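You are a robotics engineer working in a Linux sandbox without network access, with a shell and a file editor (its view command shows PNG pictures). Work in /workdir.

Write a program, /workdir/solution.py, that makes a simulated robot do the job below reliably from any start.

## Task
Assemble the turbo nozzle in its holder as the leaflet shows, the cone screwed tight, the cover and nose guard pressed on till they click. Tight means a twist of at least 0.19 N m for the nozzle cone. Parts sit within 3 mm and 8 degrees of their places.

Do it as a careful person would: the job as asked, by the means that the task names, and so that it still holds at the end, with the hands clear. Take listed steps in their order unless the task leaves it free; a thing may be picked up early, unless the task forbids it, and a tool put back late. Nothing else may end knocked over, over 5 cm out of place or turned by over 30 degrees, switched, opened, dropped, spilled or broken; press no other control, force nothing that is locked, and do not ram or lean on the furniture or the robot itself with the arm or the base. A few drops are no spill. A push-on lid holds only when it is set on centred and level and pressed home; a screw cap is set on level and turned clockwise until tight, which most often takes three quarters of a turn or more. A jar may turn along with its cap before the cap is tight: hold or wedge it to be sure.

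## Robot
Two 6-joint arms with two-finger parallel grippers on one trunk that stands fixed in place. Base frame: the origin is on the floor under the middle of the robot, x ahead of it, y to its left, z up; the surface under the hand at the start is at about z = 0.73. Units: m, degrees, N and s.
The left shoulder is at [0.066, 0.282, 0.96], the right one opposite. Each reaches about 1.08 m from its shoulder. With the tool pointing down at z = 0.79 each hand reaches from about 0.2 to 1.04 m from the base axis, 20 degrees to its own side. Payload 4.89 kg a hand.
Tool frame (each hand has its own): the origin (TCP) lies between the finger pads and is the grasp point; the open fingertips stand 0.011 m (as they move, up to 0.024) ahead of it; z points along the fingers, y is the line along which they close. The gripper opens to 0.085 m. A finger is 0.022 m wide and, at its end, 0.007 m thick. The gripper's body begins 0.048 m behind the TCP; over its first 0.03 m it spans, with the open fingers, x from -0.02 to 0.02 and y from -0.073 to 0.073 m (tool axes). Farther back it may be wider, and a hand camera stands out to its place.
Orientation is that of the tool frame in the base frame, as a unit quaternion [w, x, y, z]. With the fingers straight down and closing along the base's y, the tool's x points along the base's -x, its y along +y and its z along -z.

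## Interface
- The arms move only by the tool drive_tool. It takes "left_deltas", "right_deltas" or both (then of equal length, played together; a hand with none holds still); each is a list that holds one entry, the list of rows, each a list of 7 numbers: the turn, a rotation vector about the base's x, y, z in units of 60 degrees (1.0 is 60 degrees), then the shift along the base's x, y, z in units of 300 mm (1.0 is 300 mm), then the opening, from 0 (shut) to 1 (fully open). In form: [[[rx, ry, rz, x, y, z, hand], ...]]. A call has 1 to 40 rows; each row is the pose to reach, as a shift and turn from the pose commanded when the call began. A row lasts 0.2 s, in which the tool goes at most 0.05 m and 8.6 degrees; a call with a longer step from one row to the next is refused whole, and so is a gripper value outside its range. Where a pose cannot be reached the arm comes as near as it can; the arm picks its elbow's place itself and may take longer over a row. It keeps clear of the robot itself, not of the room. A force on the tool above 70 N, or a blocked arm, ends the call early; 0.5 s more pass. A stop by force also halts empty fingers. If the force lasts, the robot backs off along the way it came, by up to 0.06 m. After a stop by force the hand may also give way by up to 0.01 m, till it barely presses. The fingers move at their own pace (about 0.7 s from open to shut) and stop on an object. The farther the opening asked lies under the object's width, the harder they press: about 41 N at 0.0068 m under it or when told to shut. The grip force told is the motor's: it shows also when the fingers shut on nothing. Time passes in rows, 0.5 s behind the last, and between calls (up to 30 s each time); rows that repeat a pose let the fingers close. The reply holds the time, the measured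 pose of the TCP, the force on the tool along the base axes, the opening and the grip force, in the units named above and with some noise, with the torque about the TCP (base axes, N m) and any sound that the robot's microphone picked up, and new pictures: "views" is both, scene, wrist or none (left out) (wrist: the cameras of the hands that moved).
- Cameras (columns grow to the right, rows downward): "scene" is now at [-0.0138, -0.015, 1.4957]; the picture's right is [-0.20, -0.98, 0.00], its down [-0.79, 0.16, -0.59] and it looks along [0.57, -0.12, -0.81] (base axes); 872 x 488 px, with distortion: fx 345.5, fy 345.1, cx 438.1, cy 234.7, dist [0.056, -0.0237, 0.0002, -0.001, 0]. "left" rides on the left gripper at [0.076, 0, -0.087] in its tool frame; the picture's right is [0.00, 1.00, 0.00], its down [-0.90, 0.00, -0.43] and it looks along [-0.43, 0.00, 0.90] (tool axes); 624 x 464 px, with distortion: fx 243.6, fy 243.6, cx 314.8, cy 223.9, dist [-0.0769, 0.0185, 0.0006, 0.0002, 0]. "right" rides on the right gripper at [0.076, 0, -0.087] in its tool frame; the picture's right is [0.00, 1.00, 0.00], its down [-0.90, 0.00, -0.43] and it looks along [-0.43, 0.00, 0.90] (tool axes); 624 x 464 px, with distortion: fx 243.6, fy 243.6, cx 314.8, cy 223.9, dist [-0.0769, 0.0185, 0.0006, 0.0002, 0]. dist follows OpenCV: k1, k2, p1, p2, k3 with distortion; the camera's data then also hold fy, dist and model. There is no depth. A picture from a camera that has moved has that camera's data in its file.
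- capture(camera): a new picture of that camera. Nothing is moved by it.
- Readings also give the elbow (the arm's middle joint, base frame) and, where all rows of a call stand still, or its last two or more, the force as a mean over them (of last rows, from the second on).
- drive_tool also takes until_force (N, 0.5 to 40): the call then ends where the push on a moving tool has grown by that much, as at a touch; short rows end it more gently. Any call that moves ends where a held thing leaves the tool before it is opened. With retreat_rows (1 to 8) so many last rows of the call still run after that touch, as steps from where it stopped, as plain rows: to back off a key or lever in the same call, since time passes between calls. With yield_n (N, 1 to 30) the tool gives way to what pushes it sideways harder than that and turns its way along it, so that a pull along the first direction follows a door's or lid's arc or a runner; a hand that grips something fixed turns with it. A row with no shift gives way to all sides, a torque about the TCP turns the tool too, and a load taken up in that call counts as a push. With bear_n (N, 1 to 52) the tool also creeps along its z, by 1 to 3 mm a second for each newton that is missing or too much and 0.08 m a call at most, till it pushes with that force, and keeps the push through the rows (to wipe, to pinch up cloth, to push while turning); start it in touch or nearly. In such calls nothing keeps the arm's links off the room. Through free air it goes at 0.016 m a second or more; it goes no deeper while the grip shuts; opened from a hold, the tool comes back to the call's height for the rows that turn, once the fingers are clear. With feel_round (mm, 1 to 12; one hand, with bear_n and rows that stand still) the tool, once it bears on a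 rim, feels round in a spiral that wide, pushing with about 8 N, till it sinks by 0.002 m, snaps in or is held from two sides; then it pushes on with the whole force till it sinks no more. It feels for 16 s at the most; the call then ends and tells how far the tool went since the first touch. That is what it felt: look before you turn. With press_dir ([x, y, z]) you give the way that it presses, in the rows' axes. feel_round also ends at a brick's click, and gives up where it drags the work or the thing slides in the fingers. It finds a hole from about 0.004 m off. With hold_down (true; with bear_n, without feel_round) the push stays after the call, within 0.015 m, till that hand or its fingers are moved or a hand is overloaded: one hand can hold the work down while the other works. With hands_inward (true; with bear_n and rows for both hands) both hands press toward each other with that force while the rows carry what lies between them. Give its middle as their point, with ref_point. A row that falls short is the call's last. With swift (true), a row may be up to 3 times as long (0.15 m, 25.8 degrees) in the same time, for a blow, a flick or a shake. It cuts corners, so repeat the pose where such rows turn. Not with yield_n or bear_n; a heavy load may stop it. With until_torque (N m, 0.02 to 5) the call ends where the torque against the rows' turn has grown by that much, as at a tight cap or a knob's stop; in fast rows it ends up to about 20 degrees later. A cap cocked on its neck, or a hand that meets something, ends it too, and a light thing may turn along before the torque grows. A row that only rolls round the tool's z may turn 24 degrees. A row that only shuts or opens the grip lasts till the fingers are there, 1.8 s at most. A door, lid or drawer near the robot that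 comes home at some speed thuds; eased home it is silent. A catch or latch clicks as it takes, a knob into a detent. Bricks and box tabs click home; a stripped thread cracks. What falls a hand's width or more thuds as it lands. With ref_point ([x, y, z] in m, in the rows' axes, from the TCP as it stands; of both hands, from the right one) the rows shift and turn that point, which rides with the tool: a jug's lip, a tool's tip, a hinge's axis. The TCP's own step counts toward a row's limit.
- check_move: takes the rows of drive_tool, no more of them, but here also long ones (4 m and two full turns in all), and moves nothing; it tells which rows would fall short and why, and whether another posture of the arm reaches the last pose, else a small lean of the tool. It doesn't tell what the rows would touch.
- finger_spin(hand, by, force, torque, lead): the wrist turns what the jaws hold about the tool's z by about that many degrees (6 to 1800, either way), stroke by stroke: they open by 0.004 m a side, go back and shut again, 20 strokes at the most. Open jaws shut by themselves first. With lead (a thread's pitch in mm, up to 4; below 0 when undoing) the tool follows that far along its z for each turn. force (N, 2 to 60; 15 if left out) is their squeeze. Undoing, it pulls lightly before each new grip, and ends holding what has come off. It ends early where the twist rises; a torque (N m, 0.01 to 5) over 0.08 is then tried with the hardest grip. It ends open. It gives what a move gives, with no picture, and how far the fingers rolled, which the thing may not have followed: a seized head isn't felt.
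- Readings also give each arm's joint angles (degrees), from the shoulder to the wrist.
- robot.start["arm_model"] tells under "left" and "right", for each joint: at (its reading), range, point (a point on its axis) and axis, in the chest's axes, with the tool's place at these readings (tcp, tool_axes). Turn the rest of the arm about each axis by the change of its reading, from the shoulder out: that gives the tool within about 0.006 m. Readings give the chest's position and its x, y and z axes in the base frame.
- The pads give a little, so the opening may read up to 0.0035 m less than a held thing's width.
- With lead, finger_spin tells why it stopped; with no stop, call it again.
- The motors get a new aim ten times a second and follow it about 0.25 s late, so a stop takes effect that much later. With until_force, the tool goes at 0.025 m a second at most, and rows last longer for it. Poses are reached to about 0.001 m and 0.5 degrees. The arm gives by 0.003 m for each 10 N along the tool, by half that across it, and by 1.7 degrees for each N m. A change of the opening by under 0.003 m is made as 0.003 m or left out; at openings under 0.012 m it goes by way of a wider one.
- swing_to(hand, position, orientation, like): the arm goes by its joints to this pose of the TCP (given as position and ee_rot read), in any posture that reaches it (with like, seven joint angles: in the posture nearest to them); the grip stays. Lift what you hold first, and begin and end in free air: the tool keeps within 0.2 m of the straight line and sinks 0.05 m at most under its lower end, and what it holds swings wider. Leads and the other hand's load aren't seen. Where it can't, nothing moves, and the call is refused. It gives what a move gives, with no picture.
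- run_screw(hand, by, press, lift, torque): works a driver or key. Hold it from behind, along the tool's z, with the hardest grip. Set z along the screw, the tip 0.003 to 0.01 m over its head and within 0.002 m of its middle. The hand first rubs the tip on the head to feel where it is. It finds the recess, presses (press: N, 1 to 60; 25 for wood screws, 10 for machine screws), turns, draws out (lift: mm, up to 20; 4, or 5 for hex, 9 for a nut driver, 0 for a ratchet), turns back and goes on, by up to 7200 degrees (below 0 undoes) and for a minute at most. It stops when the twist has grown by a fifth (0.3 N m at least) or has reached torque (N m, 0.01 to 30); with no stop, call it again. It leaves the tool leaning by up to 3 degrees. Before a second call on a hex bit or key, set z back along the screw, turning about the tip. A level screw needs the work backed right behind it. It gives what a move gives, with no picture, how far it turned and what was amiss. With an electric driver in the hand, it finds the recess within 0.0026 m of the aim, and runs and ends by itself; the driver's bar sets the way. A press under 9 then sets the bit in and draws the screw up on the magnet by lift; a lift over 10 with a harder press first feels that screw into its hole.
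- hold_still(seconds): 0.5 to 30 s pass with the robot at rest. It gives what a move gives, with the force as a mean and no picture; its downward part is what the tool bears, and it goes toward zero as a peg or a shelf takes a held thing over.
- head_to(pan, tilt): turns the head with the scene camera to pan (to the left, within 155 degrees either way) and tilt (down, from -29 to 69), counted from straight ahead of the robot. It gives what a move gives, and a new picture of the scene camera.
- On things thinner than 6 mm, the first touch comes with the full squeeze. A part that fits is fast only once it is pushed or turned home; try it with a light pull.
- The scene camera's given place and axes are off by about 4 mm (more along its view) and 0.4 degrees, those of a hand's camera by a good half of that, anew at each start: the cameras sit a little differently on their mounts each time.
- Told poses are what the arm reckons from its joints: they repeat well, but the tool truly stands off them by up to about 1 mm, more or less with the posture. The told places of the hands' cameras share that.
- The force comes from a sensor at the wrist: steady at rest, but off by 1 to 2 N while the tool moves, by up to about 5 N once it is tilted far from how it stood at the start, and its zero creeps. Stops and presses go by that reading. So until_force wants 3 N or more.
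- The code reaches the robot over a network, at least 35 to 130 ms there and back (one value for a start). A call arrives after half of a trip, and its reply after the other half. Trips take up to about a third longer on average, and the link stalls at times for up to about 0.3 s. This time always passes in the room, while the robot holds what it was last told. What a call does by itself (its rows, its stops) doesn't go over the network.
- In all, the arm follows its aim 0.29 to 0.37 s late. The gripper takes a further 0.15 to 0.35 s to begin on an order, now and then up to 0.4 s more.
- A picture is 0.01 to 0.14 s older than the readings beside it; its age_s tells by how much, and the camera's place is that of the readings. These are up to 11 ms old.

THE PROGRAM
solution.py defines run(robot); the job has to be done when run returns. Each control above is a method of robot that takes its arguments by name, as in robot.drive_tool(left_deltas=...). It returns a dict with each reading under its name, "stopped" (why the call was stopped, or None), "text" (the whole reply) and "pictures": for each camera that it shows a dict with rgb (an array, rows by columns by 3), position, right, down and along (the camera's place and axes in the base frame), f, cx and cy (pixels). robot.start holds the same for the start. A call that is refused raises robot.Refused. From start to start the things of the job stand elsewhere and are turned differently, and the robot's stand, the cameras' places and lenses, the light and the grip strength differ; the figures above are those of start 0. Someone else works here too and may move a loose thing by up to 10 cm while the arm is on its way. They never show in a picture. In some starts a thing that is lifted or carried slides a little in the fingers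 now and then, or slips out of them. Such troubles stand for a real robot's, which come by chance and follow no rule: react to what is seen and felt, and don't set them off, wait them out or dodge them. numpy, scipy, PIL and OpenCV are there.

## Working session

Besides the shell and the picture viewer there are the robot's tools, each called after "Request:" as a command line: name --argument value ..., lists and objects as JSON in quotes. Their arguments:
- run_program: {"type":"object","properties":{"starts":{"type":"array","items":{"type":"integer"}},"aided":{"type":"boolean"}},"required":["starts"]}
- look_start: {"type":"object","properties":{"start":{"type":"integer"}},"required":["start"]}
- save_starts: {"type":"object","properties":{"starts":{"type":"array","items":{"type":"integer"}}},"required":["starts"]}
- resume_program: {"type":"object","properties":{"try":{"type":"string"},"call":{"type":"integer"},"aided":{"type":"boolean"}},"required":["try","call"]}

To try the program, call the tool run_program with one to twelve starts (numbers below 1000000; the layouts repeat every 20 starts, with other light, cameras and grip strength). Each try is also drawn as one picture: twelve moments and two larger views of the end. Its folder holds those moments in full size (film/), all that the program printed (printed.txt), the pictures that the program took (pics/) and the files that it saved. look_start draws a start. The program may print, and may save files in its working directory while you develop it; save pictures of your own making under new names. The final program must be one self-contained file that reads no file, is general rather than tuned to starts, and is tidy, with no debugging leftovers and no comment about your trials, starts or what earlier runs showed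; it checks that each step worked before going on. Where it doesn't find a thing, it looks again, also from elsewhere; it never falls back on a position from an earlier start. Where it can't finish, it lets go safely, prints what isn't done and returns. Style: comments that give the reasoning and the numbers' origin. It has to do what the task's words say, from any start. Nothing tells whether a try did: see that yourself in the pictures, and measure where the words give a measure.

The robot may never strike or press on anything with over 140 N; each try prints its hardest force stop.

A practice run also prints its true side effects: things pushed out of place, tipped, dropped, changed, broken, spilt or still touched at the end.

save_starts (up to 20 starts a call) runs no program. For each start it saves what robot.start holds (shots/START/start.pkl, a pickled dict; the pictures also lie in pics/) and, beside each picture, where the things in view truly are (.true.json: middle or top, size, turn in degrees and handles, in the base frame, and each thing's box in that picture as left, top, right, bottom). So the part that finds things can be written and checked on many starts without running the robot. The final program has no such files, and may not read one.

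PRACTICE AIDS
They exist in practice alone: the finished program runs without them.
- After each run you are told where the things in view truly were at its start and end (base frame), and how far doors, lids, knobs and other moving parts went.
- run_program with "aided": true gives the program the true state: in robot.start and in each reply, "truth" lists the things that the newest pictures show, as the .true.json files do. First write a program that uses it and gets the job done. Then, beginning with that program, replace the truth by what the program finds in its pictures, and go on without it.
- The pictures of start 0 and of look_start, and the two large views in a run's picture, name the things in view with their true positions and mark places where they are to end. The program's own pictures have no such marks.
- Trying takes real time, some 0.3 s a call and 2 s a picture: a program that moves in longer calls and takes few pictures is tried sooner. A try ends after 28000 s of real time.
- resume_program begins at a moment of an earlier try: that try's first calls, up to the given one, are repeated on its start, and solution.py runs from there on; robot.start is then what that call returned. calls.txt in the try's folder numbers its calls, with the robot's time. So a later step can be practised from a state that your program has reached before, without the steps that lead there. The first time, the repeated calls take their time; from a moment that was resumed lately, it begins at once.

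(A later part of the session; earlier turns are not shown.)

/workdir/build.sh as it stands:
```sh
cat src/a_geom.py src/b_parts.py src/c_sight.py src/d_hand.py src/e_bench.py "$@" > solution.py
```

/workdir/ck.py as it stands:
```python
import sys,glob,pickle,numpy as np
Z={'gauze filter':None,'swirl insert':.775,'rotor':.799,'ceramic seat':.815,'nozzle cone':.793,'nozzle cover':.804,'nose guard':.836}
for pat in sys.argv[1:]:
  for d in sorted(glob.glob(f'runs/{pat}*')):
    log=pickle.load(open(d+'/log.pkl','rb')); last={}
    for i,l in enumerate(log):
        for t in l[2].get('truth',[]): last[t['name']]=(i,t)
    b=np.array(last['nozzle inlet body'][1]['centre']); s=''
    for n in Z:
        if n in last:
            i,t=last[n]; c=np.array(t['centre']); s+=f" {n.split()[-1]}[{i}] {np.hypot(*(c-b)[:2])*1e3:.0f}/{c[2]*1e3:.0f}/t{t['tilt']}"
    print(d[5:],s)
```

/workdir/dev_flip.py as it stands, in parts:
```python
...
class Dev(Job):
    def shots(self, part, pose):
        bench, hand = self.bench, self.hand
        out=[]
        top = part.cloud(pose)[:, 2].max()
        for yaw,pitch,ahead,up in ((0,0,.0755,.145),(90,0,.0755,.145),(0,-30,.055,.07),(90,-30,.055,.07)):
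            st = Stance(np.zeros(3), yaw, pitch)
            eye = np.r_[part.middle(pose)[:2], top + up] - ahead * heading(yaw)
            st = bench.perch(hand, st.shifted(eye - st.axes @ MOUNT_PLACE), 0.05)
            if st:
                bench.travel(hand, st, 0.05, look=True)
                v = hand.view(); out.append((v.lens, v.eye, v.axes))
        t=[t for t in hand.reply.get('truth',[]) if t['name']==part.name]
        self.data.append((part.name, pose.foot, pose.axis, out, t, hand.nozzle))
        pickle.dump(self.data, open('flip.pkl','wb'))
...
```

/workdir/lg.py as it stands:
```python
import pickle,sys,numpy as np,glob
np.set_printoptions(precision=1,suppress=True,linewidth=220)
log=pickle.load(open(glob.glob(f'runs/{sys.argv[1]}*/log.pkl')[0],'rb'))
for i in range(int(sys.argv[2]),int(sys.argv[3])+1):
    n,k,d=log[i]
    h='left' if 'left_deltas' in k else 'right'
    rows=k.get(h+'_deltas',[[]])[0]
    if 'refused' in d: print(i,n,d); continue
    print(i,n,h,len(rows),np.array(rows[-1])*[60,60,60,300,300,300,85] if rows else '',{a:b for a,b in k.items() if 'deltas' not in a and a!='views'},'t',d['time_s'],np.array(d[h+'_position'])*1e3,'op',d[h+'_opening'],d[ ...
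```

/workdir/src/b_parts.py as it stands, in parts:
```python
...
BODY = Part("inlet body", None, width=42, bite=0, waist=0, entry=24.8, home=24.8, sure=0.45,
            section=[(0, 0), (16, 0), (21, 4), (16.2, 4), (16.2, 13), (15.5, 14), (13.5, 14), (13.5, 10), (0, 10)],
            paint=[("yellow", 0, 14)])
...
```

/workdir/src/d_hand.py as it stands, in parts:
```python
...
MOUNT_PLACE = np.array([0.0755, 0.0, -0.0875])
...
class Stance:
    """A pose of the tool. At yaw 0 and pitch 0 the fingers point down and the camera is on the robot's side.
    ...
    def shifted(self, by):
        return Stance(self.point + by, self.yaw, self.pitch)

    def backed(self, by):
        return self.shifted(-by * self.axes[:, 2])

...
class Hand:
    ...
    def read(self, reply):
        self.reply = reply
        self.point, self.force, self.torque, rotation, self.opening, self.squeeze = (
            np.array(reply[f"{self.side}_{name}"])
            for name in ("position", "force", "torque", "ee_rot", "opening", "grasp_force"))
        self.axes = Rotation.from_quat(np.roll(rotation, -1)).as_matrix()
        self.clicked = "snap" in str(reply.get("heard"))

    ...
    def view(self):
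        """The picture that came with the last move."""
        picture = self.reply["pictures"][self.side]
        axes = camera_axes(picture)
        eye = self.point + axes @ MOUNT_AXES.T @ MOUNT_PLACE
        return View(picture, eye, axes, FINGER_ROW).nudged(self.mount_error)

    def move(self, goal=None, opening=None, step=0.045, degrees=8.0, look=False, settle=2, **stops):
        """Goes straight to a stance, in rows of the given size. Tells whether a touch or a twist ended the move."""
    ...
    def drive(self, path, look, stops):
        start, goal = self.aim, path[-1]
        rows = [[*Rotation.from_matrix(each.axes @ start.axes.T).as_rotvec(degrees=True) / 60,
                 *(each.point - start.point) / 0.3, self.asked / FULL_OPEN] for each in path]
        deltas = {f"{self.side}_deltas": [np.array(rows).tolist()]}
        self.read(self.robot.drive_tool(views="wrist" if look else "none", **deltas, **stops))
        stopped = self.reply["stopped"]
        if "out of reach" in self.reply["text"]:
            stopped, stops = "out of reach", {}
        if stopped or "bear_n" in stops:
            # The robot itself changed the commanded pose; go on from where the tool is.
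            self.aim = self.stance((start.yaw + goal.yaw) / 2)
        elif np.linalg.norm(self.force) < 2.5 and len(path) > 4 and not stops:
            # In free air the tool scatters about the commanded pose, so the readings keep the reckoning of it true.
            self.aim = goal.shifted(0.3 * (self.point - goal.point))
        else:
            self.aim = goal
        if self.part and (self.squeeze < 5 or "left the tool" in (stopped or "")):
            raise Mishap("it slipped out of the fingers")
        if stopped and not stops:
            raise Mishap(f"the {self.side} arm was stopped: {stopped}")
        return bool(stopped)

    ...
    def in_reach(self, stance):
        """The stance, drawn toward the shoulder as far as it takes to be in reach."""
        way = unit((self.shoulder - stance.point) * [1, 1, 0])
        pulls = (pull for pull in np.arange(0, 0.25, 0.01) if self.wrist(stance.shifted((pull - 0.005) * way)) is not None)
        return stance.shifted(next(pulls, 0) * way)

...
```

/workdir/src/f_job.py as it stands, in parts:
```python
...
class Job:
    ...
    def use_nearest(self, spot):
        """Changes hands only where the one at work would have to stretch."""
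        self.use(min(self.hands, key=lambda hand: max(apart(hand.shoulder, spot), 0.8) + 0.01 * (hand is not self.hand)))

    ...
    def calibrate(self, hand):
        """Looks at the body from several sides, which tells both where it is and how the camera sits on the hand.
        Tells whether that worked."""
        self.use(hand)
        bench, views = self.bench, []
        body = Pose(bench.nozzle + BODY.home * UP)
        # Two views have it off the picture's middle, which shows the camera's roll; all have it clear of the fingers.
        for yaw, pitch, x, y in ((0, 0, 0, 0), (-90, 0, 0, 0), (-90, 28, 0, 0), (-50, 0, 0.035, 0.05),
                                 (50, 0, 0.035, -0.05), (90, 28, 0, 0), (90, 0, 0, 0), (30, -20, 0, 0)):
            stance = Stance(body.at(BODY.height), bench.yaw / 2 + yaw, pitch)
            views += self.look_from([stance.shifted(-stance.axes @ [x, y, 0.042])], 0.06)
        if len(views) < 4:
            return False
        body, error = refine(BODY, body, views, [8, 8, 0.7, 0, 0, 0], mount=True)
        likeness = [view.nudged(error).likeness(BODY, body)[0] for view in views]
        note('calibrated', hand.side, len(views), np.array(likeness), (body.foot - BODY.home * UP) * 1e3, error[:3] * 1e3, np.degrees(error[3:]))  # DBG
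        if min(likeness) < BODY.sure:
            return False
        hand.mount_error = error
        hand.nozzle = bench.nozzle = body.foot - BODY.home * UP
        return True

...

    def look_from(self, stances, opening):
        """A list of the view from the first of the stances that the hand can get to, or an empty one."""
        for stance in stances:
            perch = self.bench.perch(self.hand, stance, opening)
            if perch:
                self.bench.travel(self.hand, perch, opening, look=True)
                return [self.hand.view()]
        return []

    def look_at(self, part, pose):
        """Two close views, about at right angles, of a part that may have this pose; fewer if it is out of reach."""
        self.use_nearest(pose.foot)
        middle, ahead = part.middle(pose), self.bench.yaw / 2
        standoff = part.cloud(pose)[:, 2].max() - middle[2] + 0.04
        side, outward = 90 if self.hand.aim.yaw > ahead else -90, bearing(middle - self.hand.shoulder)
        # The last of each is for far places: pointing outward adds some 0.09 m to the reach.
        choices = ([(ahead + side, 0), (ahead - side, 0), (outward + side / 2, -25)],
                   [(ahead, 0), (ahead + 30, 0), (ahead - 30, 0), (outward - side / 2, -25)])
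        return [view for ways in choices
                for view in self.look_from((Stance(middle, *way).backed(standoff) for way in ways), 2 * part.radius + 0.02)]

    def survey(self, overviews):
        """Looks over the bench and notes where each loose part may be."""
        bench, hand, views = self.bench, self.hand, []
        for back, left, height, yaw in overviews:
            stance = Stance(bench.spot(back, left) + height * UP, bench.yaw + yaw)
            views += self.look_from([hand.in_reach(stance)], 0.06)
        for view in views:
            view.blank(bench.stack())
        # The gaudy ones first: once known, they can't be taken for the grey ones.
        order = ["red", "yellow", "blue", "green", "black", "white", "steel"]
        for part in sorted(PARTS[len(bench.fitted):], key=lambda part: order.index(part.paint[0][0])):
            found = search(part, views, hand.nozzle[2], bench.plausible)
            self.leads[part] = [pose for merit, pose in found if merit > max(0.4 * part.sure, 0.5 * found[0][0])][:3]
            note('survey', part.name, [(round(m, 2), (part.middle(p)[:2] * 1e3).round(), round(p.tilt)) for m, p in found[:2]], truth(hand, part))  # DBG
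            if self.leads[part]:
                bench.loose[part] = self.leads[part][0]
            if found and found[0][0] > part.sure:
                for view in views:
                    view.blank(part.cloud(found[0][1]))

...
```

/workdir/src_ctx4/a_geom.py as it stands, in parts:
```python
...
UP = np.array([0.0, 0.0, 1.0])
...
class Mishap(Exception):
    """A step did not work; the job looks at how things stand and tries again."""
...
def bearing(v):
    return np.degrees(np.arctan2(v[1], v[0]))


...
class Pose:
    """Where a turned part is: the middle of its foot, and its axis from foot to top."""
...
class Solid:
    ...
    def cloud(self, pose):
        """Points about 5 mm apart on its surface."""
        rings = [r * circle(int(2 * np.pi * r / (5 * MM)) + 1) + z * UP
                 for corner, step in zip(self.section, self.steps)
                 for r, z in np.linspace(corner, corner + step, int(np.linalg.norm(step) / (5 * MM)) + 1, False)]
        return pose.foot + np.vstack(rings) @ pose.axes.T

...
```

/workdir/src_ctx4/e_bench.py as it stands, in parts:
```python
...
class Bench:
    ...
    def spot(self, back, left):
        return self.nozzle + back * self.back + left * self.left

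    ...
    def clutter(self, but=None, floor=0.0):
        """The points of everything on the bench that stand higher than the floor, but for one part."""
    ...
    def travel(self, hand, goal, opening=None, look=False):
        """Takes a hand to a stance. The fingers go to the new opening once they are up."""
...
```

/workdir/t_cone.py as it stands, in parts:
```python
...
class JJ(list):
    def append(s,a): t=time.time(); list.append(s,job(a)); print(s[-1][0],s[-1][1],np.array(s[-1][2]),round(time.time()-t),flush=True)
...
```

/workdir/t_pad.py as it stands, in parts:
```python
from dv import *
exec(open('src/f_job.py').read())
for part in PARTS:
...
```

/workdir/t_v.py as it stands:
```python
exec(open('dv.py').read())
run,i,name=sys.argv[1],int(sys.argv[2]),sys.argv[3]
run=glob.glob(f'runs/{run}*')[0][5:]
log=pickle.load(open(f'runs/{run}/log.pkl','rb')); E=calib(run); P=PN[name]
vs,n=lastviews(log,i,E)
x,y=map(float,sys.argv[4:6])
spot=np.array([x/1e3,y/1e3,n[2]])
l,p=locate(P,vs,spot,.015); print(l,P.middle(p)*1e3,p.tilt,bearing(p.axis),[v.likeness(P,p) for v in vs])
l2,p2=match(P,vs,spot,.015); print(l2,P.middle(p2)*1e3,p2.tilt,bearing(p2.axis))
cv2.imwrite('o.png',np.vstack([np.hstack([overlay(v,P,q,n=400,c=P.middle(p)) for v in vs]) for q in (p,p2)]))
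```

```bash
cd /workdir && for s in 70 71; do grep -A200 "guard upside" runs/038_start$s/notes.txt | grep -v "press\|survey" | cut -c1-150 | head -32; echo; done; grep -n "guard" runs/038_start72/notes.txt | cut -c1-190 | tail -40
```

```text
[278] FORCED ('guard upside down',) 
[282] seen nose guard 0.57 [594.6  -67.79 736.92] tilt 0 0 dz 0.7 
[286] shut nose guard 0.0295 21.4 [ 0.  -0.1  0. ]
[288] slid nose guard 0 0.43 0.43 0.0295 T(705 -69 868 t180 y-130) off[-0.  0. -1.] dt180
[288] FORCED ('nose guard', 'hover', 0.78) 2 3
[290] MISHAP nose guard: it slipped out of the fingers
[295] sits nose guard 0.46 [ 0.13 -0.1   0.35] T(705 -70 836 t180 y-127)
[299] shut nose guard 0.0295 21.0 [ 0.4 -0.2  0. ]
[304]   top -0.3 0.0172 [ 0.  -0.2  0.3] 
[318] MISHAP nose guard: the right arm was stopped: stopped in row 3 (right hand): the held thing left the tool; the commanded pose is now the measure
[323] sits nose guard 0.47 [ 0.45 -0.02  0.53] T(705 -70 836 t180 y-128)
[327] shut nose guard 0.0295 27.3 [0.1 0.1 2.5]
[332]   top -0.5 0.0168 [ 0.1 -0.4  0.7] 
[349] shut nose guard 0.0295 21.4 [ 0.2 -0.2  0. ]
[351]   pull 3.1 -0.2 [ 0.2 -0.2 -0.3] 
[356] touch [594.92 -67.87 756.6 ] 0 0 1.2 [ 0.6 -0.1  0.4]
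[357] MISHAP nose guard: it does not click
[362] sits nose guard 0.01 [-0.6  -0.58 -1.48] 
[362] askew nose guard 0.01 [705.26 -79.36 843.1 ] 37 50 
[368] seen nose guard 0.57 [595.05 -68.18 736.93] tilt 180 -180 dz 0.7 
[368] turning (0, -40, 50)
[373] shut nose guard 0.0295 26.8 [0.6 0.9 0.8]
[380] touch [594.83 -88.67 755.51] -90 50 -0.7111 [-0.2  1.8 -0.9]
[385] seen nose guard 0.53 [594.19 -68.23 744.75] tilt 90 90 dz -0.6 T(594 -68 745 t90 y-180)
[385] turning (-90, -40, 50)
[390] shut nose guard 0.03 21.2 [ 1.8 -1.5  2.5]
[397] touch [594.83 -79.45 755.14] -90 50 -0.442 [ 0.   1.5 -1. ]
[402] seen nose guard 0.55 [594.39 -68.92 736.39] tilt 0 0 dz 0.1 T(595 -68 736 t0 y-140)
[406] shut nose guard 0.0295 21.5 [0.1 0.  0.2]
[408] slid nose guard 0 0.44 0.44 0.0295 T(705 -70 867 t0 y-141) off[ 0.  0. -0.] dt0
[411] bears 1.1 [0. 0. 0.] [ 0.17 -0.01] [0.6 0.5 0.7]
[416]   top 1 0.0168 [0.1 0.1 0.7] 

[295] FORCED ('guard upside down',) 
[299] seen nose guard 0.69 [494.91  33.19 737.35] tilt 0 0 dz 1 
[303] shut nose guard 0.03 24.8 [0.3 1.  0.7]
[305] slid nose guard 0 0.42 0.42 0.03 T(605 30 868 t180 y148) off[ 0. -0. -0.] dt180
[308] bears -0 [0. 0. 0.] [0.22 0.  ] [-0.1  0.6  1.6]
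[313]   top 0 0.0171 [0.4 0.3 1.4] 
[326] MISHAP nose guard: the right arm was stopped: stopped in row 3 (right hand): the held thing left the tool; the commanded pose is now the measure
[331] sits nose guard 0.51 [ 0.22 -0.23  0.89] T(605 30 836 t180 y149)
[335] shut nose guard 0.03 30.7 [1.2 0.8 0.1]
[340]   top 0.1 0.0168 [0.5 0.4 2. ] 
[354] MISHAP nose guard: the right arm was stopped: stopped in row 3 (right hand): the held thing left the tool; the commanded pose is now the measure
[359] sits nose guard 0.51 [0.56 0.26 0.69] T(605 30 836 t180 y149)
[363] shut nose guard 0.03 25.8 [0.1 0.6 0.9]
[368]   top 0 0.0171 [1.4 0.4 1.5] 
[385] shut nose guard 0.03 24.7 [0.7 1.3 0.8]
[387]   pull 3.4 0.8 [0.3 1.1 0.9] 
[392] touch [494.52  33.36 756.5 ] 0 0 0.9995 [0.8 1.  1.4]
[393] MISHAP nose guard: it does not click
[398] sits nose guard 0.01 [0.21 0.3  9.49] 
[398] askew nose guard 0.02 [604.9   19.81 845.42] 87 -90 
[404] seen nose guard 0.68 [495.6  33.5 737.2] tilt 180 -180 dz 0.8 
[404] turning (0, -40, 50)
[409] shut nose guard 0.03 24.7 [1.2 1.7 1.5]
[416] touch [495.    12.97 755.67] -90 50 -0.4689 [ 0.4 -0.1  3. ]
[421] seen nose guard 0.57 [498.31  32.69 745.24] tilt 90 89 dz -0.2 T(498 33 745 t90 y0)
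[421] turning (-91, -40, 50)
[426] shut nose guard 0.03 30.6 [ 1.1  1.6 -0.4]
[433] touch [495.    22.01 754.99] -90 50 0.1073 [0.  0.3 2.8]
[438] seen nose guard 0.69 [494.71  33.3  736.88] tilt 0 0 dz 0.5 T(494 33 736 t0 y-48)
[442] shut nose guard 0.03 30.6 [0.4 0.6 0.7]
[444] slid nose guard 0 0.44 0.44 0.03 T(605 30 867 t0 y-48) off[ 0. -0. -0.] dt-0
[447] bears 1.2 [0. 0. 0.] [0.32 0.3 ] [0.9 1.1 1.5]

116:[344] seen nose guard 0.24 [805.   -36.92 736.18] tilt 0 0 dz -0.5 T(805 -38 739 t8 y27)
118:[352] survey nose guard [(0.44, array([806., -37.]), 0), (0.09, array([762.,  10.]), 90)] T(805 -38 739 t8 y27)
119:[356] seen nose guard 0.24 [805.21 -37.08 736.36] tilt 0 0 dz -0.4 T(805 -38 739 t8 y27)
121:[356] MISHAP nose guard: it is nowhere to be seen
122:[361] sits nose guard 0.01 [-0.77 -1.06 -0.12] T(805 -38 739 t8 y27)
123:[361] askew nose guard 0.02 [755.65 -23.95 842.34] 79 61 T(805 -38 739 t8 y27)
124:[365] survey nose guard [(0.54, array([805., -36.]), 0), (0.18, array([ 841., -390.]), 90)] T(805 -38 739 t8 y27)
125:[369] seen nose guard 0.25 [805.   -37.07 736.52] tilt 0 0 dz -0.2 T(805 -38 739 t8 y27)
127:[375] survey nose guard [(0.43, array([806., -36.]), 0), (0.17, array([ 500., -315.]), 90)] T(805 -38 739 t8 y27)
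128:[379] seen nose guard 0.25 [805.1  -36.81 736.42] tilt 0 0 dz -0.3 T(805 -38 739 t8 y27)
130:[387] survey nose guard [(0.43, array([806., -38.]), 0), (0.08, array([715., 259.]), 90)] T(805 -38 739 t8 y27)
131:[391] seen nose guard 0.25 [805.05 -37.02 736.42] tilt 0 0 dz -0.3 T(805 -38 739 t8 y27)
133:[391] MISHAP nose guard: it is nowhere to be seen
134:[396] sits nose guard 0 [-1.11 -0.71 -0.84] T(805 -38 739 t8 y27)
135:[396] askew nose guard 0.04 [753.89 -29.41 843.38] 27 70 T(805 -38 739 t8 y27)
136:[400] survey nose guard [(0.54, array([804., -37.]), 0), (0.18, array([ 843., -393.]), 90)] T(805 -38 739 t8 y27)
137:[404] seen nose guard 0.25 [805.01 -37.05 736.23] tilt 0 0 dz -0.5 T(805 -38 739 t8 y27)
139:[410] survey nose guard [(0.42, array([805., -36.]), 0), (0.17, array([ 500., -315.]), 90)] T(805 -38 739 t8 y27)
140:[414] seen nose guard 0.25 [805.08 -36.95 736.25] tilt 0 0 dz -0.5 T(805 -38 739 t8 y27)
142:[421] survey nose guard [(0.44, array([806., -37.]), 0), (0.07, array([754.,   7.]), 90)] T(805 -38 739 t8 y27)
143:[425] seen nose guard 0.24 [805.01 -37.01 736.51] tilt 0 0 dz -0.2 T(805 -38 739 t8 y27)
145:[425] MISHAP nose guard: it is nowhere to be seen
146:[430] sits nose guard 0.01 [ 0.54 -0.4   3.87] T(805 -38 739 t8 y27)
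147:[430] askew nose guard 0.01 [753.36 -19.77 837.87] 33 -177 T(805 -38 739 t8 y27)
148:[434] survey nose guard [(0.54, array([804., -36.]), 0), (0.18, array([ 843., -393.]), 90)] T(805 -38 739 t8 y27)
149:[437] seen nose guard 0.24 [804.91 -36.76 736.28] tilt 0 0 dz -0.4 T(805 -38 739 t8 y27)
151:[443] survey nose guard [(0.44, array([805., -36.]), 0), (0.17, array([ 500., -315.]), 90)] T(805 -38 739 t8 y27)
152:[447] seen nose guard 0.24 [805.34 -37.09 736.04] tilt 0 0 dz -0.7 T(805 -38 739 t8 y27)
154:[454] survey nose guard [(0.45, array([806., -38.]), 0), (0.08, array([772.,  16.]), 90)] T(805 -38 739 t8 y27)
155:[458] seen nose guard 0.25 [804.99 -37.02 736.27] tilt 0 0 dz -0.5 T(805 -38 739 t8 y27)
157:[458] MISHAP nose guard: it is nowhere to be seen
158:[463] sits nose guard 0.01 [-0.9  -0.95 -0.47] T(805 -38 739 t8 y27)
159:[463] askew nose guard 0.04 [752.12 -21.33 839.11] 31 175 T(805 -38 739 t8 y27)
160:[467] survey nose guard [(0.54, array([805., -36.]), 0), (0.18, array([ 845., -396.]), 90)] T(805 -38 739 t8 y27)
161:[471] seen nose guard 0.24 [805.18 -36.93 736.4 ] tilt 0 0 dz -0.3 T(805 -38 739 t8 y27)
163:[477] survey nose guard [(0.44, array([805., -36.]), 0), (0.17, array([ 500., -315.]), 90)] T(805 -38 739 t8 y27)
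164:[481] seen nose guard 0.25 [805.14 -36.98 736.06] tilt 0 0 dz -0.7 T(805 -38 739 t8 y27)
166:[489] survey nose guard [(0.44, array([806., -38.]), 0), (0.08, array([763.,   8.]), 90)] T(805 -38 739 t8 y27)
167:[493] seen nose guard 0.25 [804.98 -37.06 736.15] tilt 0 0 dz -0.6 T(805 -38 739 t8 y27)
169:[493] MISHAP nose guard: it is nowhere to be seen
```

```bash
cd /workdir && python3 lg.py 038_start71 320 326 | cut -c1-220; sed -n '108,121p' runs/038_start72/notes.txt | cut -c1-170; python3 t_v.py 038_start72 356 guard 805 -38
```

```text
320 drive_tool right 2 [ 0.   0.   0.   0.   0.  -1.5 17. ] {} t 913.1 [605.1  30.6 866.4] op 0.0171 0.0 F [-0.8, -0.9, 20.3] Tz 0.0  
321 drive_tool right 2 [ 0.   0.   0.   0.   0.  -1.5 17. ] {} t 914.2 [605.1  31.  866.4] op 0.0177 2.0 F [-1.9, -2.5, 25.1] Tz -0.01  
322 drive_tool right 2 [ 0.   0.   0.   0.   0.  -1.5 17. ] {} t 915.3 [605.2  30.8 866.3] op 0.0177 1.3 F [-2.1, -1.4, 26.9] Tz -0.01  
323 drive_tool right 2 [ 0.   0.   0.   0.   0.  -1.5 17. ] {} t 916.5 [605.3  30.9 866.3] op 0.0177 1.9 F [-3.4, -1.6, 31.5] Tz -0.01  
324 drive_tool right 2 [ 0.   0.   0.   0.   0.  -1.5 17. ] {} t 917.6 [605.3  30.9 866.3] op 0.018 3.0 F [-3.4, -2.2, 33.1] Tz -0.01  
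325 drive_tool right 2 [ 0.   0.   0.   0.   0.  -1.5 17. ] {} t 919.3 [605.5  30.6 866.1] op 0.0195 0.0 F [-4.5, -1.1, 35.2] Tz -0.01  
326 drive_tool right 3 [-0.  -0.2 -0.   0.3 -0.3 26.  17. ] {} t 920.3 [604.6  30.  873.8] op 0.0171 0.0 F [0.3, 0.2, 0.8] Tz 0.0 stopped in row 3 (right hand): the held thing left the tool; the commanded pose is now the
[318] FORCED ('nose guard', 'near', 0.88) [ 0.79 -0.04  0.8 ]
[322] MISHAP nose guard: it slipped out of the fingers
[327] sits nose guard 0.01 [ 0.82 -1.64  2.16] T(805 -38 739 t8 y27)
[327] askew nose guard 0.01 [754.18 -28.36 842.96] 37 52 T(805 -38 739 t8 y27)
[331] survey nose guard [(0.53, array([804., -36.]), 0), (0.19, array([ 841., -390.]), 90)] T(805 -38 739 t8 y27)
[334] seen nose guard 0.23 [805.02 -36.93 736.26] tilt 0 0 dz -0.5 T(805 -38 739 t8 y27)
[334] propped 0.24 [804.42 -34.77 740.77] tilt 15 35
[340] survey nose guard [(0.43, array([805., -36.]), 0), (0.17, array([ 500., -317.]), 90)] T(805 -38 739 t8 y27)
[344] seen nose guard 0.24 [805.   -36.92 736.18] tilt 0 0 dz -0.5 T(805 -38 739 t8 y27)
[344] propped 0.25 [803.96 -33.44 744.48] tilt 13 81
[352] survey nose guard [(0.44, array([806., -37.]), 0), (0.09, array([762.,  10.]), 90)] T(805 -38 739 t8 y27)
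[356] seen nose guard 0.24 [805.21 -37.08 736.36] tilt 0 0 dz -0.4 T(805 -38 739 t8 y27)
[356] propped 0.24 [804.66 -36.33 738.13] tilt 9 29
[356] MISHAP nose guard: it is nowhere to be seen
0.24176544767133992 [805.19 -37.07 736.36] 0.0 0.0 [array([0.48]), array([0.])]
0.2413044151766497 [805.   -36.96 736.72] 0.0 0.0
```

View /workdir/o.png

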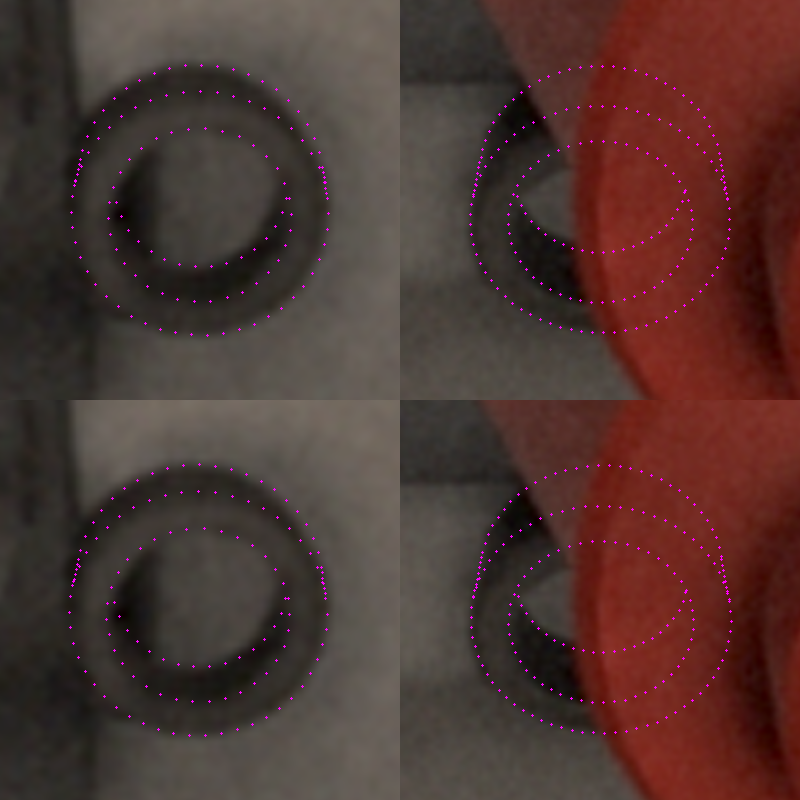

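```bash
cd /workdir && python3 - <<'E'
def sub(f,a,b):
    s=open(f).read(); assert s.count(a)==1,(f,a,s.count(a)); open(f,'w').write(s.replace(a,b))
D='src/d_hand.py'; F='src/f_job.py'
s=open(F).read()
a=s.index('    def look_from('); b=s.index('    def survey(')
s=s[:a]+'''    def look_from(self, stances, opening):
        """The views from the stances, or from as little above them as is clear; those out of reach are left out."""
        views = []
        for stance in stances:
            perch = self.bench.perch(self.hand, stance, opening)
            if perch:
                self.bench.travel(self.hand, perch, opening, look=True)
                views.append(self.hand.view())
        return views

    def look_at(self, part, pose):
        """Two close views, from sides well apart, of a part that may have this pose; fewer if it is out of reach."""
        self.use_nearest(pose.foot)
        bench, hand, middle, opening = self.bench, self.hand, part.middle(pose), 2 * part.radius + 0.02
        crown = np.r_[middle[:2], part.cloud(pose)[:, 2].max()]
        taller = bench.clutter(but=part, floor=crown[2])

        def screened(stance):
            sight = np.linspace(crown, stance.point + stance.axes @ MOUNT_PLACE, 40)
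            return taller.query(sight)[0].min() < 0.8 * part.radius

        ahead, outward = bench.yaw / 2, bearing(middle - hand.shoulder)
        side = 1 if hand.aim.yaw > ahead else -1
        ways = [(ahead + side * yaw, 0) for yaw in (90, 0, -90, 30, -30, 135, -135)]
        ways += [(outward + side * yaw, -25) for yaw in (45, -45)]  # pointing outward adds some 0.09 m to the reach
        perches = [bench.perch(hand, Stance(middle, *way).backed(crown[2] - middle[2] + 0.04), opening) for way in ways]
        perches = sorted(filter(None, perches), key=screened)
        others = [perch for perch in perches if abs(perch.yaw - perches[0].yaw) > 55]
        return self.look_from(perches[:1] + others[:1], opening)

'''+s[b:]
open(F,'w').write(s)
sub(F,'''        bench, views = self.bench, []
        body = Pose(bench.nozzle + BODY.home * UP)
''','''        bench, stances = self.bench, []
        body = Pose(bench.nozzle + BODY.home * UP)
''')
sub(F,'''            views += self.look_from([stance.shifted(-stance.axes @ [x, y, 0.042])], 0.06)
''','''            stances.append(stance.shifted(-stance.axes @ [x, y, 0.042]))
        views = self.look_from(stances, 0.06)
''')
sub(F,'''        bench, hand, views = self.bench, self.hand, []
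        for back, left, height, yaw in overviews:
            stance = Stance(bench.spot(back, left) + height * UP, bench.yaw + yaw)
            views += self.look_from([hand.in_reach(stance)], 0.06)
''','''        bench, hand = self.bench, self.hand
        stances = [Stance(bench.spot(back, left) + height * UP, bench.yaw + yaw) for back, left, height, yaw in overviews]
        views = self.look_from(map(hand.in_reach, stances), 0.06)
''')
sub(D,'''        if self.part and (self.squeeze < 5 or "left the tool" in (stopped or "")):
            raise Mishap("it slipped out of the fingers")
''','''        parted = "left the tool" in (stopped or "")
        if self.part and (parted or self.squeeze < 5):
            raise Mishap("it slipped out of the fingers")
        if parted:  # the robot says so too where the fingertips only pressed on something
            return self.move(goal, look=look, **stops)
''')
E
sed -i 's/^NCHAOS=.*/NCHAOS=4; MODES=["travel","near","near","beside"]/' chaos.py; sh build.sh src/f_job.py devlog2.py chaos.py
```

```text
(no output)
```

Request:
run_program --starts '[72,73,74,75,76,77]' --aided true

```text
start 72: the program ran to its end; ended at 1067 s after 360 calls; force stops 0; side effects: none; picture: runs/039_start72/film.png
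truly, at the start (base frame, m): gauze filter middle [0.861, 0.168, 0.742], turned -1.0 degrees; swirl insert middle [0.838, -0.073, 0.741], turned -39.0 degrees; rotor middle [0.693, -0.066, 0.748], turned -169.0 degrees; ceramic seat middle [0.581, -0.022, 0.734], turned 79.0 degrees; nozzle cone middle [0.845, 0.062, 0.749], turned -70.0 degrees; nozzle cover middle [0.721, -0.139, 0.752], turned -12.0 degrees; nose guard middle [0.81, -0.199, 0.736], turned 17.0 degrees; yellow tray middle [0.755, 0.31, 0.741], turned -90.0 degrees; nozzle inlet body middle [0.755, -0.02, 0.751], turned -90.0 degrees
truly, at the end (base frame, m): swirl insert middle [0.755, -0.02, 0.775], turned -42.0 degrees; rotor middle [0.755, -0.02, 0.799], turned -153.0 degrees; ceramic seat middle [0.755, -0.02, 0.815], turned -4.0 degrees; nozzle cone middle [0.755, -0.02, 0.793], turned 177.0 degrees; nozzle cover middle [0.755, -0.02, 0.804], turned 146.0 degrees; nose guard middle [0.755, -0.02, 0.836], turned 17.0 degrees; new piston middle [0.695, 0.585, 0.752], turned -90.0 degrees
truly, parts that move: light switch rocker turns from -7 (shut) to 7 (open) degrees: 7 at the start, 7 to 7 on the way, 7 at the end
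rotor: it slipped out of the fingers; trying again.
ceramic seat: it slipped out of the fingers; trying again.
nozzle cone: it slipped out of the fingers; trying again.
nozzle cover: it slipped out of the fingers; trying again.
The nozzle is assembled.

start 73: the program ran to its end; ended at 939 s after 254 calls; force stops 0; side effects: none; picture: runs/039_start73/film.png
truly, at the start (base frame, m): gauze filter middle [0.691, 0.035, 0.742], turned -96.0 degrees; swirl insert middle [0.441, -0.245, 0.741], turned 24.0 degrees; rotor middle [0.535, -0.01, 0.748], turned -114.0 degrees; ceramic seat middle [0.636, 0.034, 0.734], turned -87.0 degrees; nozzle cone middle [0.689, -0.11, 0.749], turned 177.0 degrees; nozzle cover middle [0.548, -0.283, 0.752], turned -111.0 degrees; nose guard middle [0.511, -0.085, 0.736], turned -33.0 degrees; yellow tray middle [0.605, 0.21, 0.741], turned -90.0 degrees; nozzle inlet body middle [0.605, -0.12, 0.751], turned -90.0 degrees; light switch rocker middle [0.984, 0.15, 1.193], turned to 7.0 degrees (shut -7.0, open 7.0); leaflet middle [0.855, -0.091, 0.863], turned -92.0 degrees; leaflet middle [0.879, 0.37, 0.863], turned -90.0 degrees
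truly, at the end (base frame, m): swirl insert middle [0.605, -0.12, 0.775], turned 24.0 degrees; rotor middle [0.605, -0.12, 0.799], turned -134.0 degrees; ceramic seat middle [0.646, -0.09, 0.737], turned -155.0 degrees; nozzle cone middle [0.69, -0.113, 0.749], turned -151.0 degrees; nozzle cover middle [0.548, -0.283, 0.752], turned -111.0 degrees; nose guard middle [0.463, -0.063, 0.736], turned -23.0 degrees; new piston middle [0.545, 0.485, 0.752], turned -90.0 degrees; rusty piston middle [0.705, 0.555, 0.752], turned -90.0 degrees
truly, parts that move: light switch rocker turns from -7 (shut) to 7 (open) degrees: 7 at the start, 7 to 7 on the way, 7 at the end
gauze filter: it slipped out of the fingers; trying again.
rotor: it slipped out of the fingers; trying again.
rotor: it lay askew on the nozzle; trying again.
ceramic seat: it slipped out of the fingers; trying again.
ceramic seat: the fingers have no room beside it; trying again.
ceramic seat: the fingers have no room beside it; trying again.
ceramic seat: the fingers have no room beside it; trying again.
ceramic seat: the fingers have no room beside it; trying again.
ceramic seat: the fingers met something on the way down; trying again.
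Stopped: ceramic seat: the fingers have no room beside it.
Not fitted: ceramic seat, nozzle cone, nozzle cover, nose guard.

start 74: the program ran to its end; ended at 1206 s after 372 calls; force stops 0; side effects: none; picture: runs/039_start74/film.png
truly, at the start (base frame, m): gauze filter middle [0.543, 0.014, 0.742], turned -122.0 degrees; swirl insert middle [0.817, 0.11, 0.741], turned 178.0 degrees; rotor middle [0.688, -0.102, 0.748], turned -51.0 degrees; ceramic seat middle [0.792, -0.13, 0.734], turned 44.0 degrees; nozzle cone middle [0.75, 0.142, 0.749], turned 31.0 degrees; nozzle cover middle [0.798, -0.058, 0.752], turned -75.0 degrees; nose guard middle [0.595, -0.091, 0.736], turned -71.0 degrees; yellow tray middle [0.705, 0.36, 0.741], turned -90.0 degrees; nozzle inlet body middle [0.705, 0.03, 0.751], turned -90.0 degrees
truly, at the end (base frame, m): swirl insert middle [0.705, 0.03, 0.775], turned 164.0 degrees; rotor middle [0.705, 0.029, 0.799], turned 179.0 degrees; nozzle cone middle [0.705, 0.03, 0.793], turned -52.0 degrees; nozzle cover middle [0.705, 0.03, 0.804], turned 70.0 degrees; nose guard middle [0.705, 0.03, 0.836], turned -67.0 degrees; new piston middle [0.645, 0.635, 0.752], turned -90.0 degrees
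truly, parts that move: light switch rocker turns from -7 (shut) to 7 (open) degrees: 7 at the start, 7 to 7 on the way, 7 at the end
swirl insert: it slipped out of the fingers; trying again.
rotor: it slipped out of the fingers; trying again.
ceramic seat: it slipped out of the fingers; trying again.
nose guard: it slipped out of the fingers; trying again.
The nozzle is assembled.

start 75: the program ran to its end; ended at 1157 s after 368 calls; force stops 0; side effects: none; picture: runs/039_start75/film.png
truly, at the start (base frame, m): gauze filter middle [0.521, -0.08, 0.742], turned 97.0 degrees; swirl insert middle [0.765, 0.12, 0.741], turned 32.0 degrees; rotor middle [0.621, 0.124, 0.748], turned -106.0 degrees; ceramic seat middle [0.769, 0.072, 0.734], turned 101.0 degrees; nozzle cone middle [0.722, -0.064, 0.749], turned 37.0 degrees; nozzle cover middle [0.499, 0.08, 0.752], turned -109.0 degrees; nose guard middle [0.483, -0.143, 0.736], turned -59.0 degrees; yellow tray middle [0.655, 0.36, 0.741], turned -90.0 degrees; nozzle inlet body middle [0.655, 0.03, 0.751], turned -90.0 degrees
truly, at the end (base frame, m): nozzle cone middle [0.655, 0.03, 0.793], turned -59.0 degrees; nozzle cover middle [0.655, 0.03, 0.804], turned -88.0 degrees; nose guard middle [0.655, 0.03, 0.836], turned -58.0 degrees; new piston middle [0.595, 0.635, 0.752], turned -90.0 degrees
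truly, parts that move: light switch rocker turns from -7 (shut) to 7 (open) degrees: 7 at the start, 7 to 7 on the way, 7 at the end
gauze filter: it slipped out of the fingers; trying again.
rotor: it slipped out of the fingers; trying again.
ceramic seat: the fingers did not get hold of it; trying again.
ceramic seat: it slipped out of the fingers; trying again.
nozzle cone: it slipped out of the fingers; trying again.
The nozzle is assembled.

start 76: the program ran to its end; ended at 2072 s after 410 calls; force stops 0; side effects: none; picture: runs/039_start76/film.png
truly, at the start (base frame, m): gauze filter middle [0.509, 0.096, 0.742], turned -46.0 degrees; swirl insert middle [0.615, 0.293, 0.741], turned 104.0 degrees; rotor middle [0.645, -0.008, 0.748], turned -35.0 degrees; ceramic seat middle [0.599, -0.036, 0.734], turned -7.0 degrees; nozzle cone middle [0.694, 0.149, 0.749], turned 133.0 degrees; nozzle cover middle [0.537, -0.028, 0.752], turned -82.0 degrees; nose guard middle [0.643, -0.101, 0.736], turned 53.0 degrees; yellow tray middle [0.605, 0.41, 0.741], turned -90.0 degrees; light switch rocker middle [0.984, 0.35, 1.193], turned to 7.0 degrees (shut -7.0, open 7.0); leaflet middle [0.879, 0.57, 0.863], turned -90.0 degrees; nozzle inlet body middle [0.605, 0.08, 0.751], turned -90.0 degrees; leaflet middle [0.867, 0.1, 0.863], turned -91.0 degrees; new piston middle [0.545, 0.685, 0.752], turned -90.0 degrees
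truly, at the end (base frame, m): swirl insert middle [0.605, 0.08, 0.775], turned 106.0 degrees; rotor middle [0.605, 0.08, 0.799], turned -35.0 degrees; ceramic seat middle [0.598, 0.039, 0.738], turned -9.0 degrees; nozzle cone middle [0.694, 0.149, 0.749], turned 133.0 degrees; nozzle cover middle [0.537, -0.028, 0.752], turned -82.0 degrees; nose guard middle [0.643, -0.101, 0.736], turned 53.0 degrees; new piston middle [0.545, 0.685, 0.752], turned -90.0 degrees; yellow tray middle [0.605, 0.41, 0.741], turned -90.0 degrees
truly, parts that move: light switch rocker turns from -7 (shut) to 7 (open) degrees: 7 at the start, 7 to 7 on the way, 7 at the end
gauze filter: it slipped out of the fingers; trying again.
swirl insert: it slipped out of the fingers; trying again.
ceramic seat: the fingers have no room beside it; trying again.
ceramic seat: it slipped out of the fingers; trying again.
ceramic seat: the fingers have no room beside it; trying again.
ceramic seat: it is nowhere to be seen; trying again.
ceramic seat: it is nowhere to be seen; trying again.
ceramic seat: it is nowhere to be seen; trying again.
ceramic seat: the fingers have no room beside it; trying again.
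ceramic seat: the fingers have no room beside it; trying again.
ceramic seat: it is nowhere to be seen; trying again.
Stopped: ceramic seat: the fingers have no room beside it.
Not fitted: ceramic seat, nozzle cone, nozzle cover, nose guard.

start 77: the program ran to its end; ended at 1173 s after 395 calls; force stops 1, the hardest at 86 N; side effects: none; picture: runs/039_start77/film.png
truly, at the start (base frame, m): gauze filter middle [0.581, 0.025, 0.742], turned -108.0 degrees; swirl insert middle [0.578, 0.122, 0.741], turned 0.0 degrees; rotor middle [0.519, 0.159, 0.748], turned 119.0 degrees; ceramic seat middle [0.55, -0.106, 0.734], turned -120.0 degrees; nozzle cone middle [0.76, 0.042, 0.749], turned 47.0 degrees; nozzle cover middle [0.642, 0.195, 0.752], turned 90.0 degrees; nose guard middle [0.464, 0.171, 0.736], turned 3.0 degrees; yellow tray middle [0.655, 0.41, 0.741], turned -90.0 degrees; leaflet middle [0.929, 0.57, 0.863], turned -90.0 degrees; new piston middle [0.595, 0.685, 0.752], turned -90.0 degrees; light switch rocker middle [1.034, 0.35, 1.193], turned to 7.0 degrees (shut -7.0, open 7.0); nozzle inlet body middle [0.655, 0.08, 0.751], turned -90.0 degrees; rusty piston middle [0.755, 0.755, 0.752], turned -90.0 degrees
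truly, at the end (base frame, m): nozzle cone middle [0.655, 0.08, 0.793], turned -25.0 degrees; nozzle cover middle [0.655, 0.08, 0.804], turned -95.0 degrees; nose guard middle [0.655, 0.08, 0.836], turned 3.0 degrees; new piston middle [0.595, 0.685, 0.752], turned -90.0 degrees; yellow tray middle [0.655, 0.41, 0.741], turned -90.0 degrees
truly, parts that move: light switch rocker turns from -7 (shut) to 7 (open) degrees: 7 at the start, 7 to 7 on the way, 7 at the end
swirl insert: it slipped out of the fingers; trying again.
ceramic seat: it slipped out of the fingers; trying again.
nozzle cone: it slipped out of the fingers; trying again.
nose guard: the left arm was stopped: stopped in row 8 (left hand): the force on the tool passed its limit at 86 N (the readings are from after the stop); the commanded pose is now the measured one; trying again.
The nozzle is assembled.
```

```bash
cd /workdir && python3 ck.py 039 | cut -c1-220; for s in 73 76; do grep "seat\|propped\|turning" runs/039_start$s/notes.txt | grep -v "survey\|sits\|askew" | cut -c1-140 | head -24; echo; done; grep -B6 -A8 "86 N\|force on the tool" runs/039_start77/notes.txt | cut -c1-160
```

```text
039_start72  filter[360] 0/764/t0 insert[360] 0/775/t0 rotor[360] 0/799/t0 seat[360] 0/815/t0 cone[360] 0/793/t0 cover[360] 0/804/t0 guard[360] 0/836/t0
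039_start73  filter[254] 0/764/t0 insert[254] 0/775/t0 rotor[254] 0/799/t0 seat[254] 51/737/t22 cone[254] 85/749/t102 cover[254] 173/752/t102 guard[254] 153/736/t0
039_start74  filter[372] 1/764/t0 insert[372] 0/775/t0 rotor[372] 1/799/t0 seat[372] 0/815/t0 cone[372] 0/793/t0 cover[372] 0/804/t0 guard[372] 0/836/t0
039_start75  filter[368] 0/764/t0 insert[368] 0/775/t0 rotor[368] 0/799/t0 seat[368] 0/815/t180 cone[368] 0/793/t0 cover[368] 0/804/t0 guard[368] 0/836/t0
039_start76  filter[410] 0/764/t0 insert[410] 0/775/t0 rotor[410] 0/799/t0 seat[410] 42/738/t0 cone[410] 113/749/t102 cover[410] 128/752/t102 guard[410] 185/736/t0
039_start77  filter[395] 1/764/t0 insert[395] 0/775/t0 rotor[395] 0/799/t0 seat[395] 0/815/t180 cone[395] 0/793/t0 cover[395] 0/804/t0 guard[395] 0/836/t0
[60] turning (135, -34, 56)
[123] turning (0, 0, 0)
[161] seen ceramic seat 0.59 [636.04  33.99 734.43] tilt 0 0 dz 0.3 T(636 34 734 t0 y-87)
[165] shut ceramic seat 0.016 29.3 [ 1.  -0.4  1.4]
[165] FORCED ('ceramic seat', 'near', 0.82) [ 0.64 -0.1   0.8 ]
[169] MISHAP ceramic seat: it slipped out of the fingers
[181] seen ceramic seat 0.28 [ 668.33 -108.56  743.16] tilt 90 -94 dz 5 T(646 -90 737 t22 y-155)
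[181] propped 0.24 [ 662.27 -105.37  756.67] tilt 64 -101
[181] turning None
[181] MISHAP ceramic seat: the fingers have no room beside it
[193] seen ceramic seat 0.25 [ 668.19 -108.63  743.74] tilt 90 -94 dz 5.6 T(646 -90 737 t22 y-155)
[193] propped 0.28 [ 662.28 -105.43  756.7 ] tilt 65 -103
[193] turning None
[193] MISHAP ceramic seat: the fingers have no room beside it
[204] seen ceramic seat 0.19 [ 715.57 -119.3   736.95] tilt 90 87 dz -1.2 T(646 -90 737 t22 y-155)
[204] propped 0.32 [ 710.55 -115.7   753.86] tilt 79 -86
[204] turning None
[204] MISHAP ceramic seat: the fingers have no room beside it
[215] seen ceramic seat 0.16 [ 726.63 -110.61  738.08] tilt 90 88 dz -0.1 T(646 -90 737 t22 y-155)
[215] propped 0.31 [ 700.95 -118.18  754.15] tilt 81 -87
[215] turning None
[215] MISHAP ceramic seat: the fingers have no room beside it
[226] seen ceramic seat 0.18 [ 717.15 -116.86  737.03] tilt 90 -93 dz -1.1 T(646 -90 737 t22 y-155)
[226] propped 0.29 [ 711.04 -114.96  751.32] tilt 86 -79

[96] propped 0.78 [574.01 122.34 746.3 ] tilt 1 -148
[129] seen ceramic seat 0.05 [583.54 -44.32 738.72] tilt 90 91 dz -0.1 T(589 -92 734 t0 y-7)
[133] seen ceramic seat 0.23 [679.08 163.9  737.85] tilt 90 44 dz -0.9 T(589 -92 734 t0 y-7)
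[133] propped 0.33 [680.36 165.15 737.61] tilt 73 46
[133] turning None
[133] MISHAP ceramic seat: the fingers have no room beside it
[144] seen ceramic seat 0.55 [588.48 -92.8  734.91] tilt 0 0 dz 0.1 T(589 -92 734 t0 y-7)
[148] shut ceramic seat 0.016 18.0 [0.1 0.4 0. ]
[148] FORCED ('ceramic seat', 'near', 0.74) [0.6  0.04 0.8 ]
[152] MISHAP ceramic seat: it slipped out of the fingers
[163] seen ceramic seat 0.22 [682.55 168.24 738.49] tilt 90 -127 dz -0.3 T(598 39 738 t0 y-9)
[163] propped 0.31 [680.28 165.27 737.45] tilt 74 47
[163] turning None
[163] MISHAP ceramic seat: the fingers have no room beside it
[174] seen ceramic seat 0.2 [682.85 167.48 737.83] tilt 90 -121 dz -0.9 T(598 39 738 t0 y-9)
[174] propped 0.28 [672.97 166.13 757.02] tilt 71 -144
[177] seen ceramic seat 0.12 [ 726.48 -209.96  734.8 ] tilt 90 -89 dz -3 T(598 39 738 t0 y-9)
[180] seen ceramic seat 0.16 [707.05 144.01 738.39] tilt 90 -122 dz -0.4 T(598 39 738 t0 y-9)
[180] propped 0.24 [694.38 136.93 753.16] tilt 75 45
[188] seen ceramic seat 0.13 [695.8  137.32 741.7 ] tilt 90 59 dz 2.9 T(598 39 738 t0 y-9)
[188] propped 0.29 [708.14 125.11 761.4 ] tilt 80 59
[191] seen ceramic seat 0.04 [ 632.91 -218.8   739.56] tilt 90 90 dz 1.8 T(598 39 738 t0 y-9)
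[194] seen ceramic seat 0.12 [779.73 -74.89 737.99] tilt 90 4 dz 0.2 T(598 39 738 t0 y-9)
[204] seen ceramic seat 0.54 [597.59  38.21 737.99] tilt 0 0 dz 4.2 T(598 39 738 t0 y-9)

[331]   press -0.3 [-3.   1.5 19.3] 
[332]   press -0.5 [-3.3  1.6 21.4] 
[333]   press -1.2 [-3.9  1.8 23.6] heard: snap
[337] seen nose guard 0.64 [464.49 171.31 736.7 ] tilt 0 0 dz -0.2 T(464 171 736 t0 y3)
[341] shut nose guard 0.0299 27.8 [0.4 0.1 1. ]
[341] FORCED ('nose guard', 'near', 0.7) [0.66 0.12 0.8 ]
[344] MISHAP nose guard: the left arm was stopped: stopped in row 8 (left hand): the force on the tool passed its limit at 86 N (the readings are from after the
[351] touch [545.24  77.88 756.9 ] 0 0 0.4 [ 0.8 -0.3  1.4]
[356] sits nose guard 0.01 [0.21 0.13 9.19] T(545 77 736 t0 y2)
[356] askew nose guard 0.04 [651.28  89.95 850.07] 58 0 T(545 77 736 t0 y2)
[360] survey nose guard [(0.56, array([545.,  76.]), 0), (0.21, array([625.,  97.]), 90)] T(545 77 736 t0 y2)
[362] seen nose guard 0.56 [544.88  76.71 737.22] tilt 0 0 dz 0.3 T(545 77 736 t0 y2)
[366] shut nose guard 0.0299 27.1 [0.5 0.3 0.7]
[368] slid nose guard 0 0.33 0.33 0.0299 T(654 79 868 t0 y3) off[ 0. -1.  0.] dt0
[371] bears 4.3 [0. 0. 0.] [0.26 0.49] [0.5 0.5 0.7]
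```

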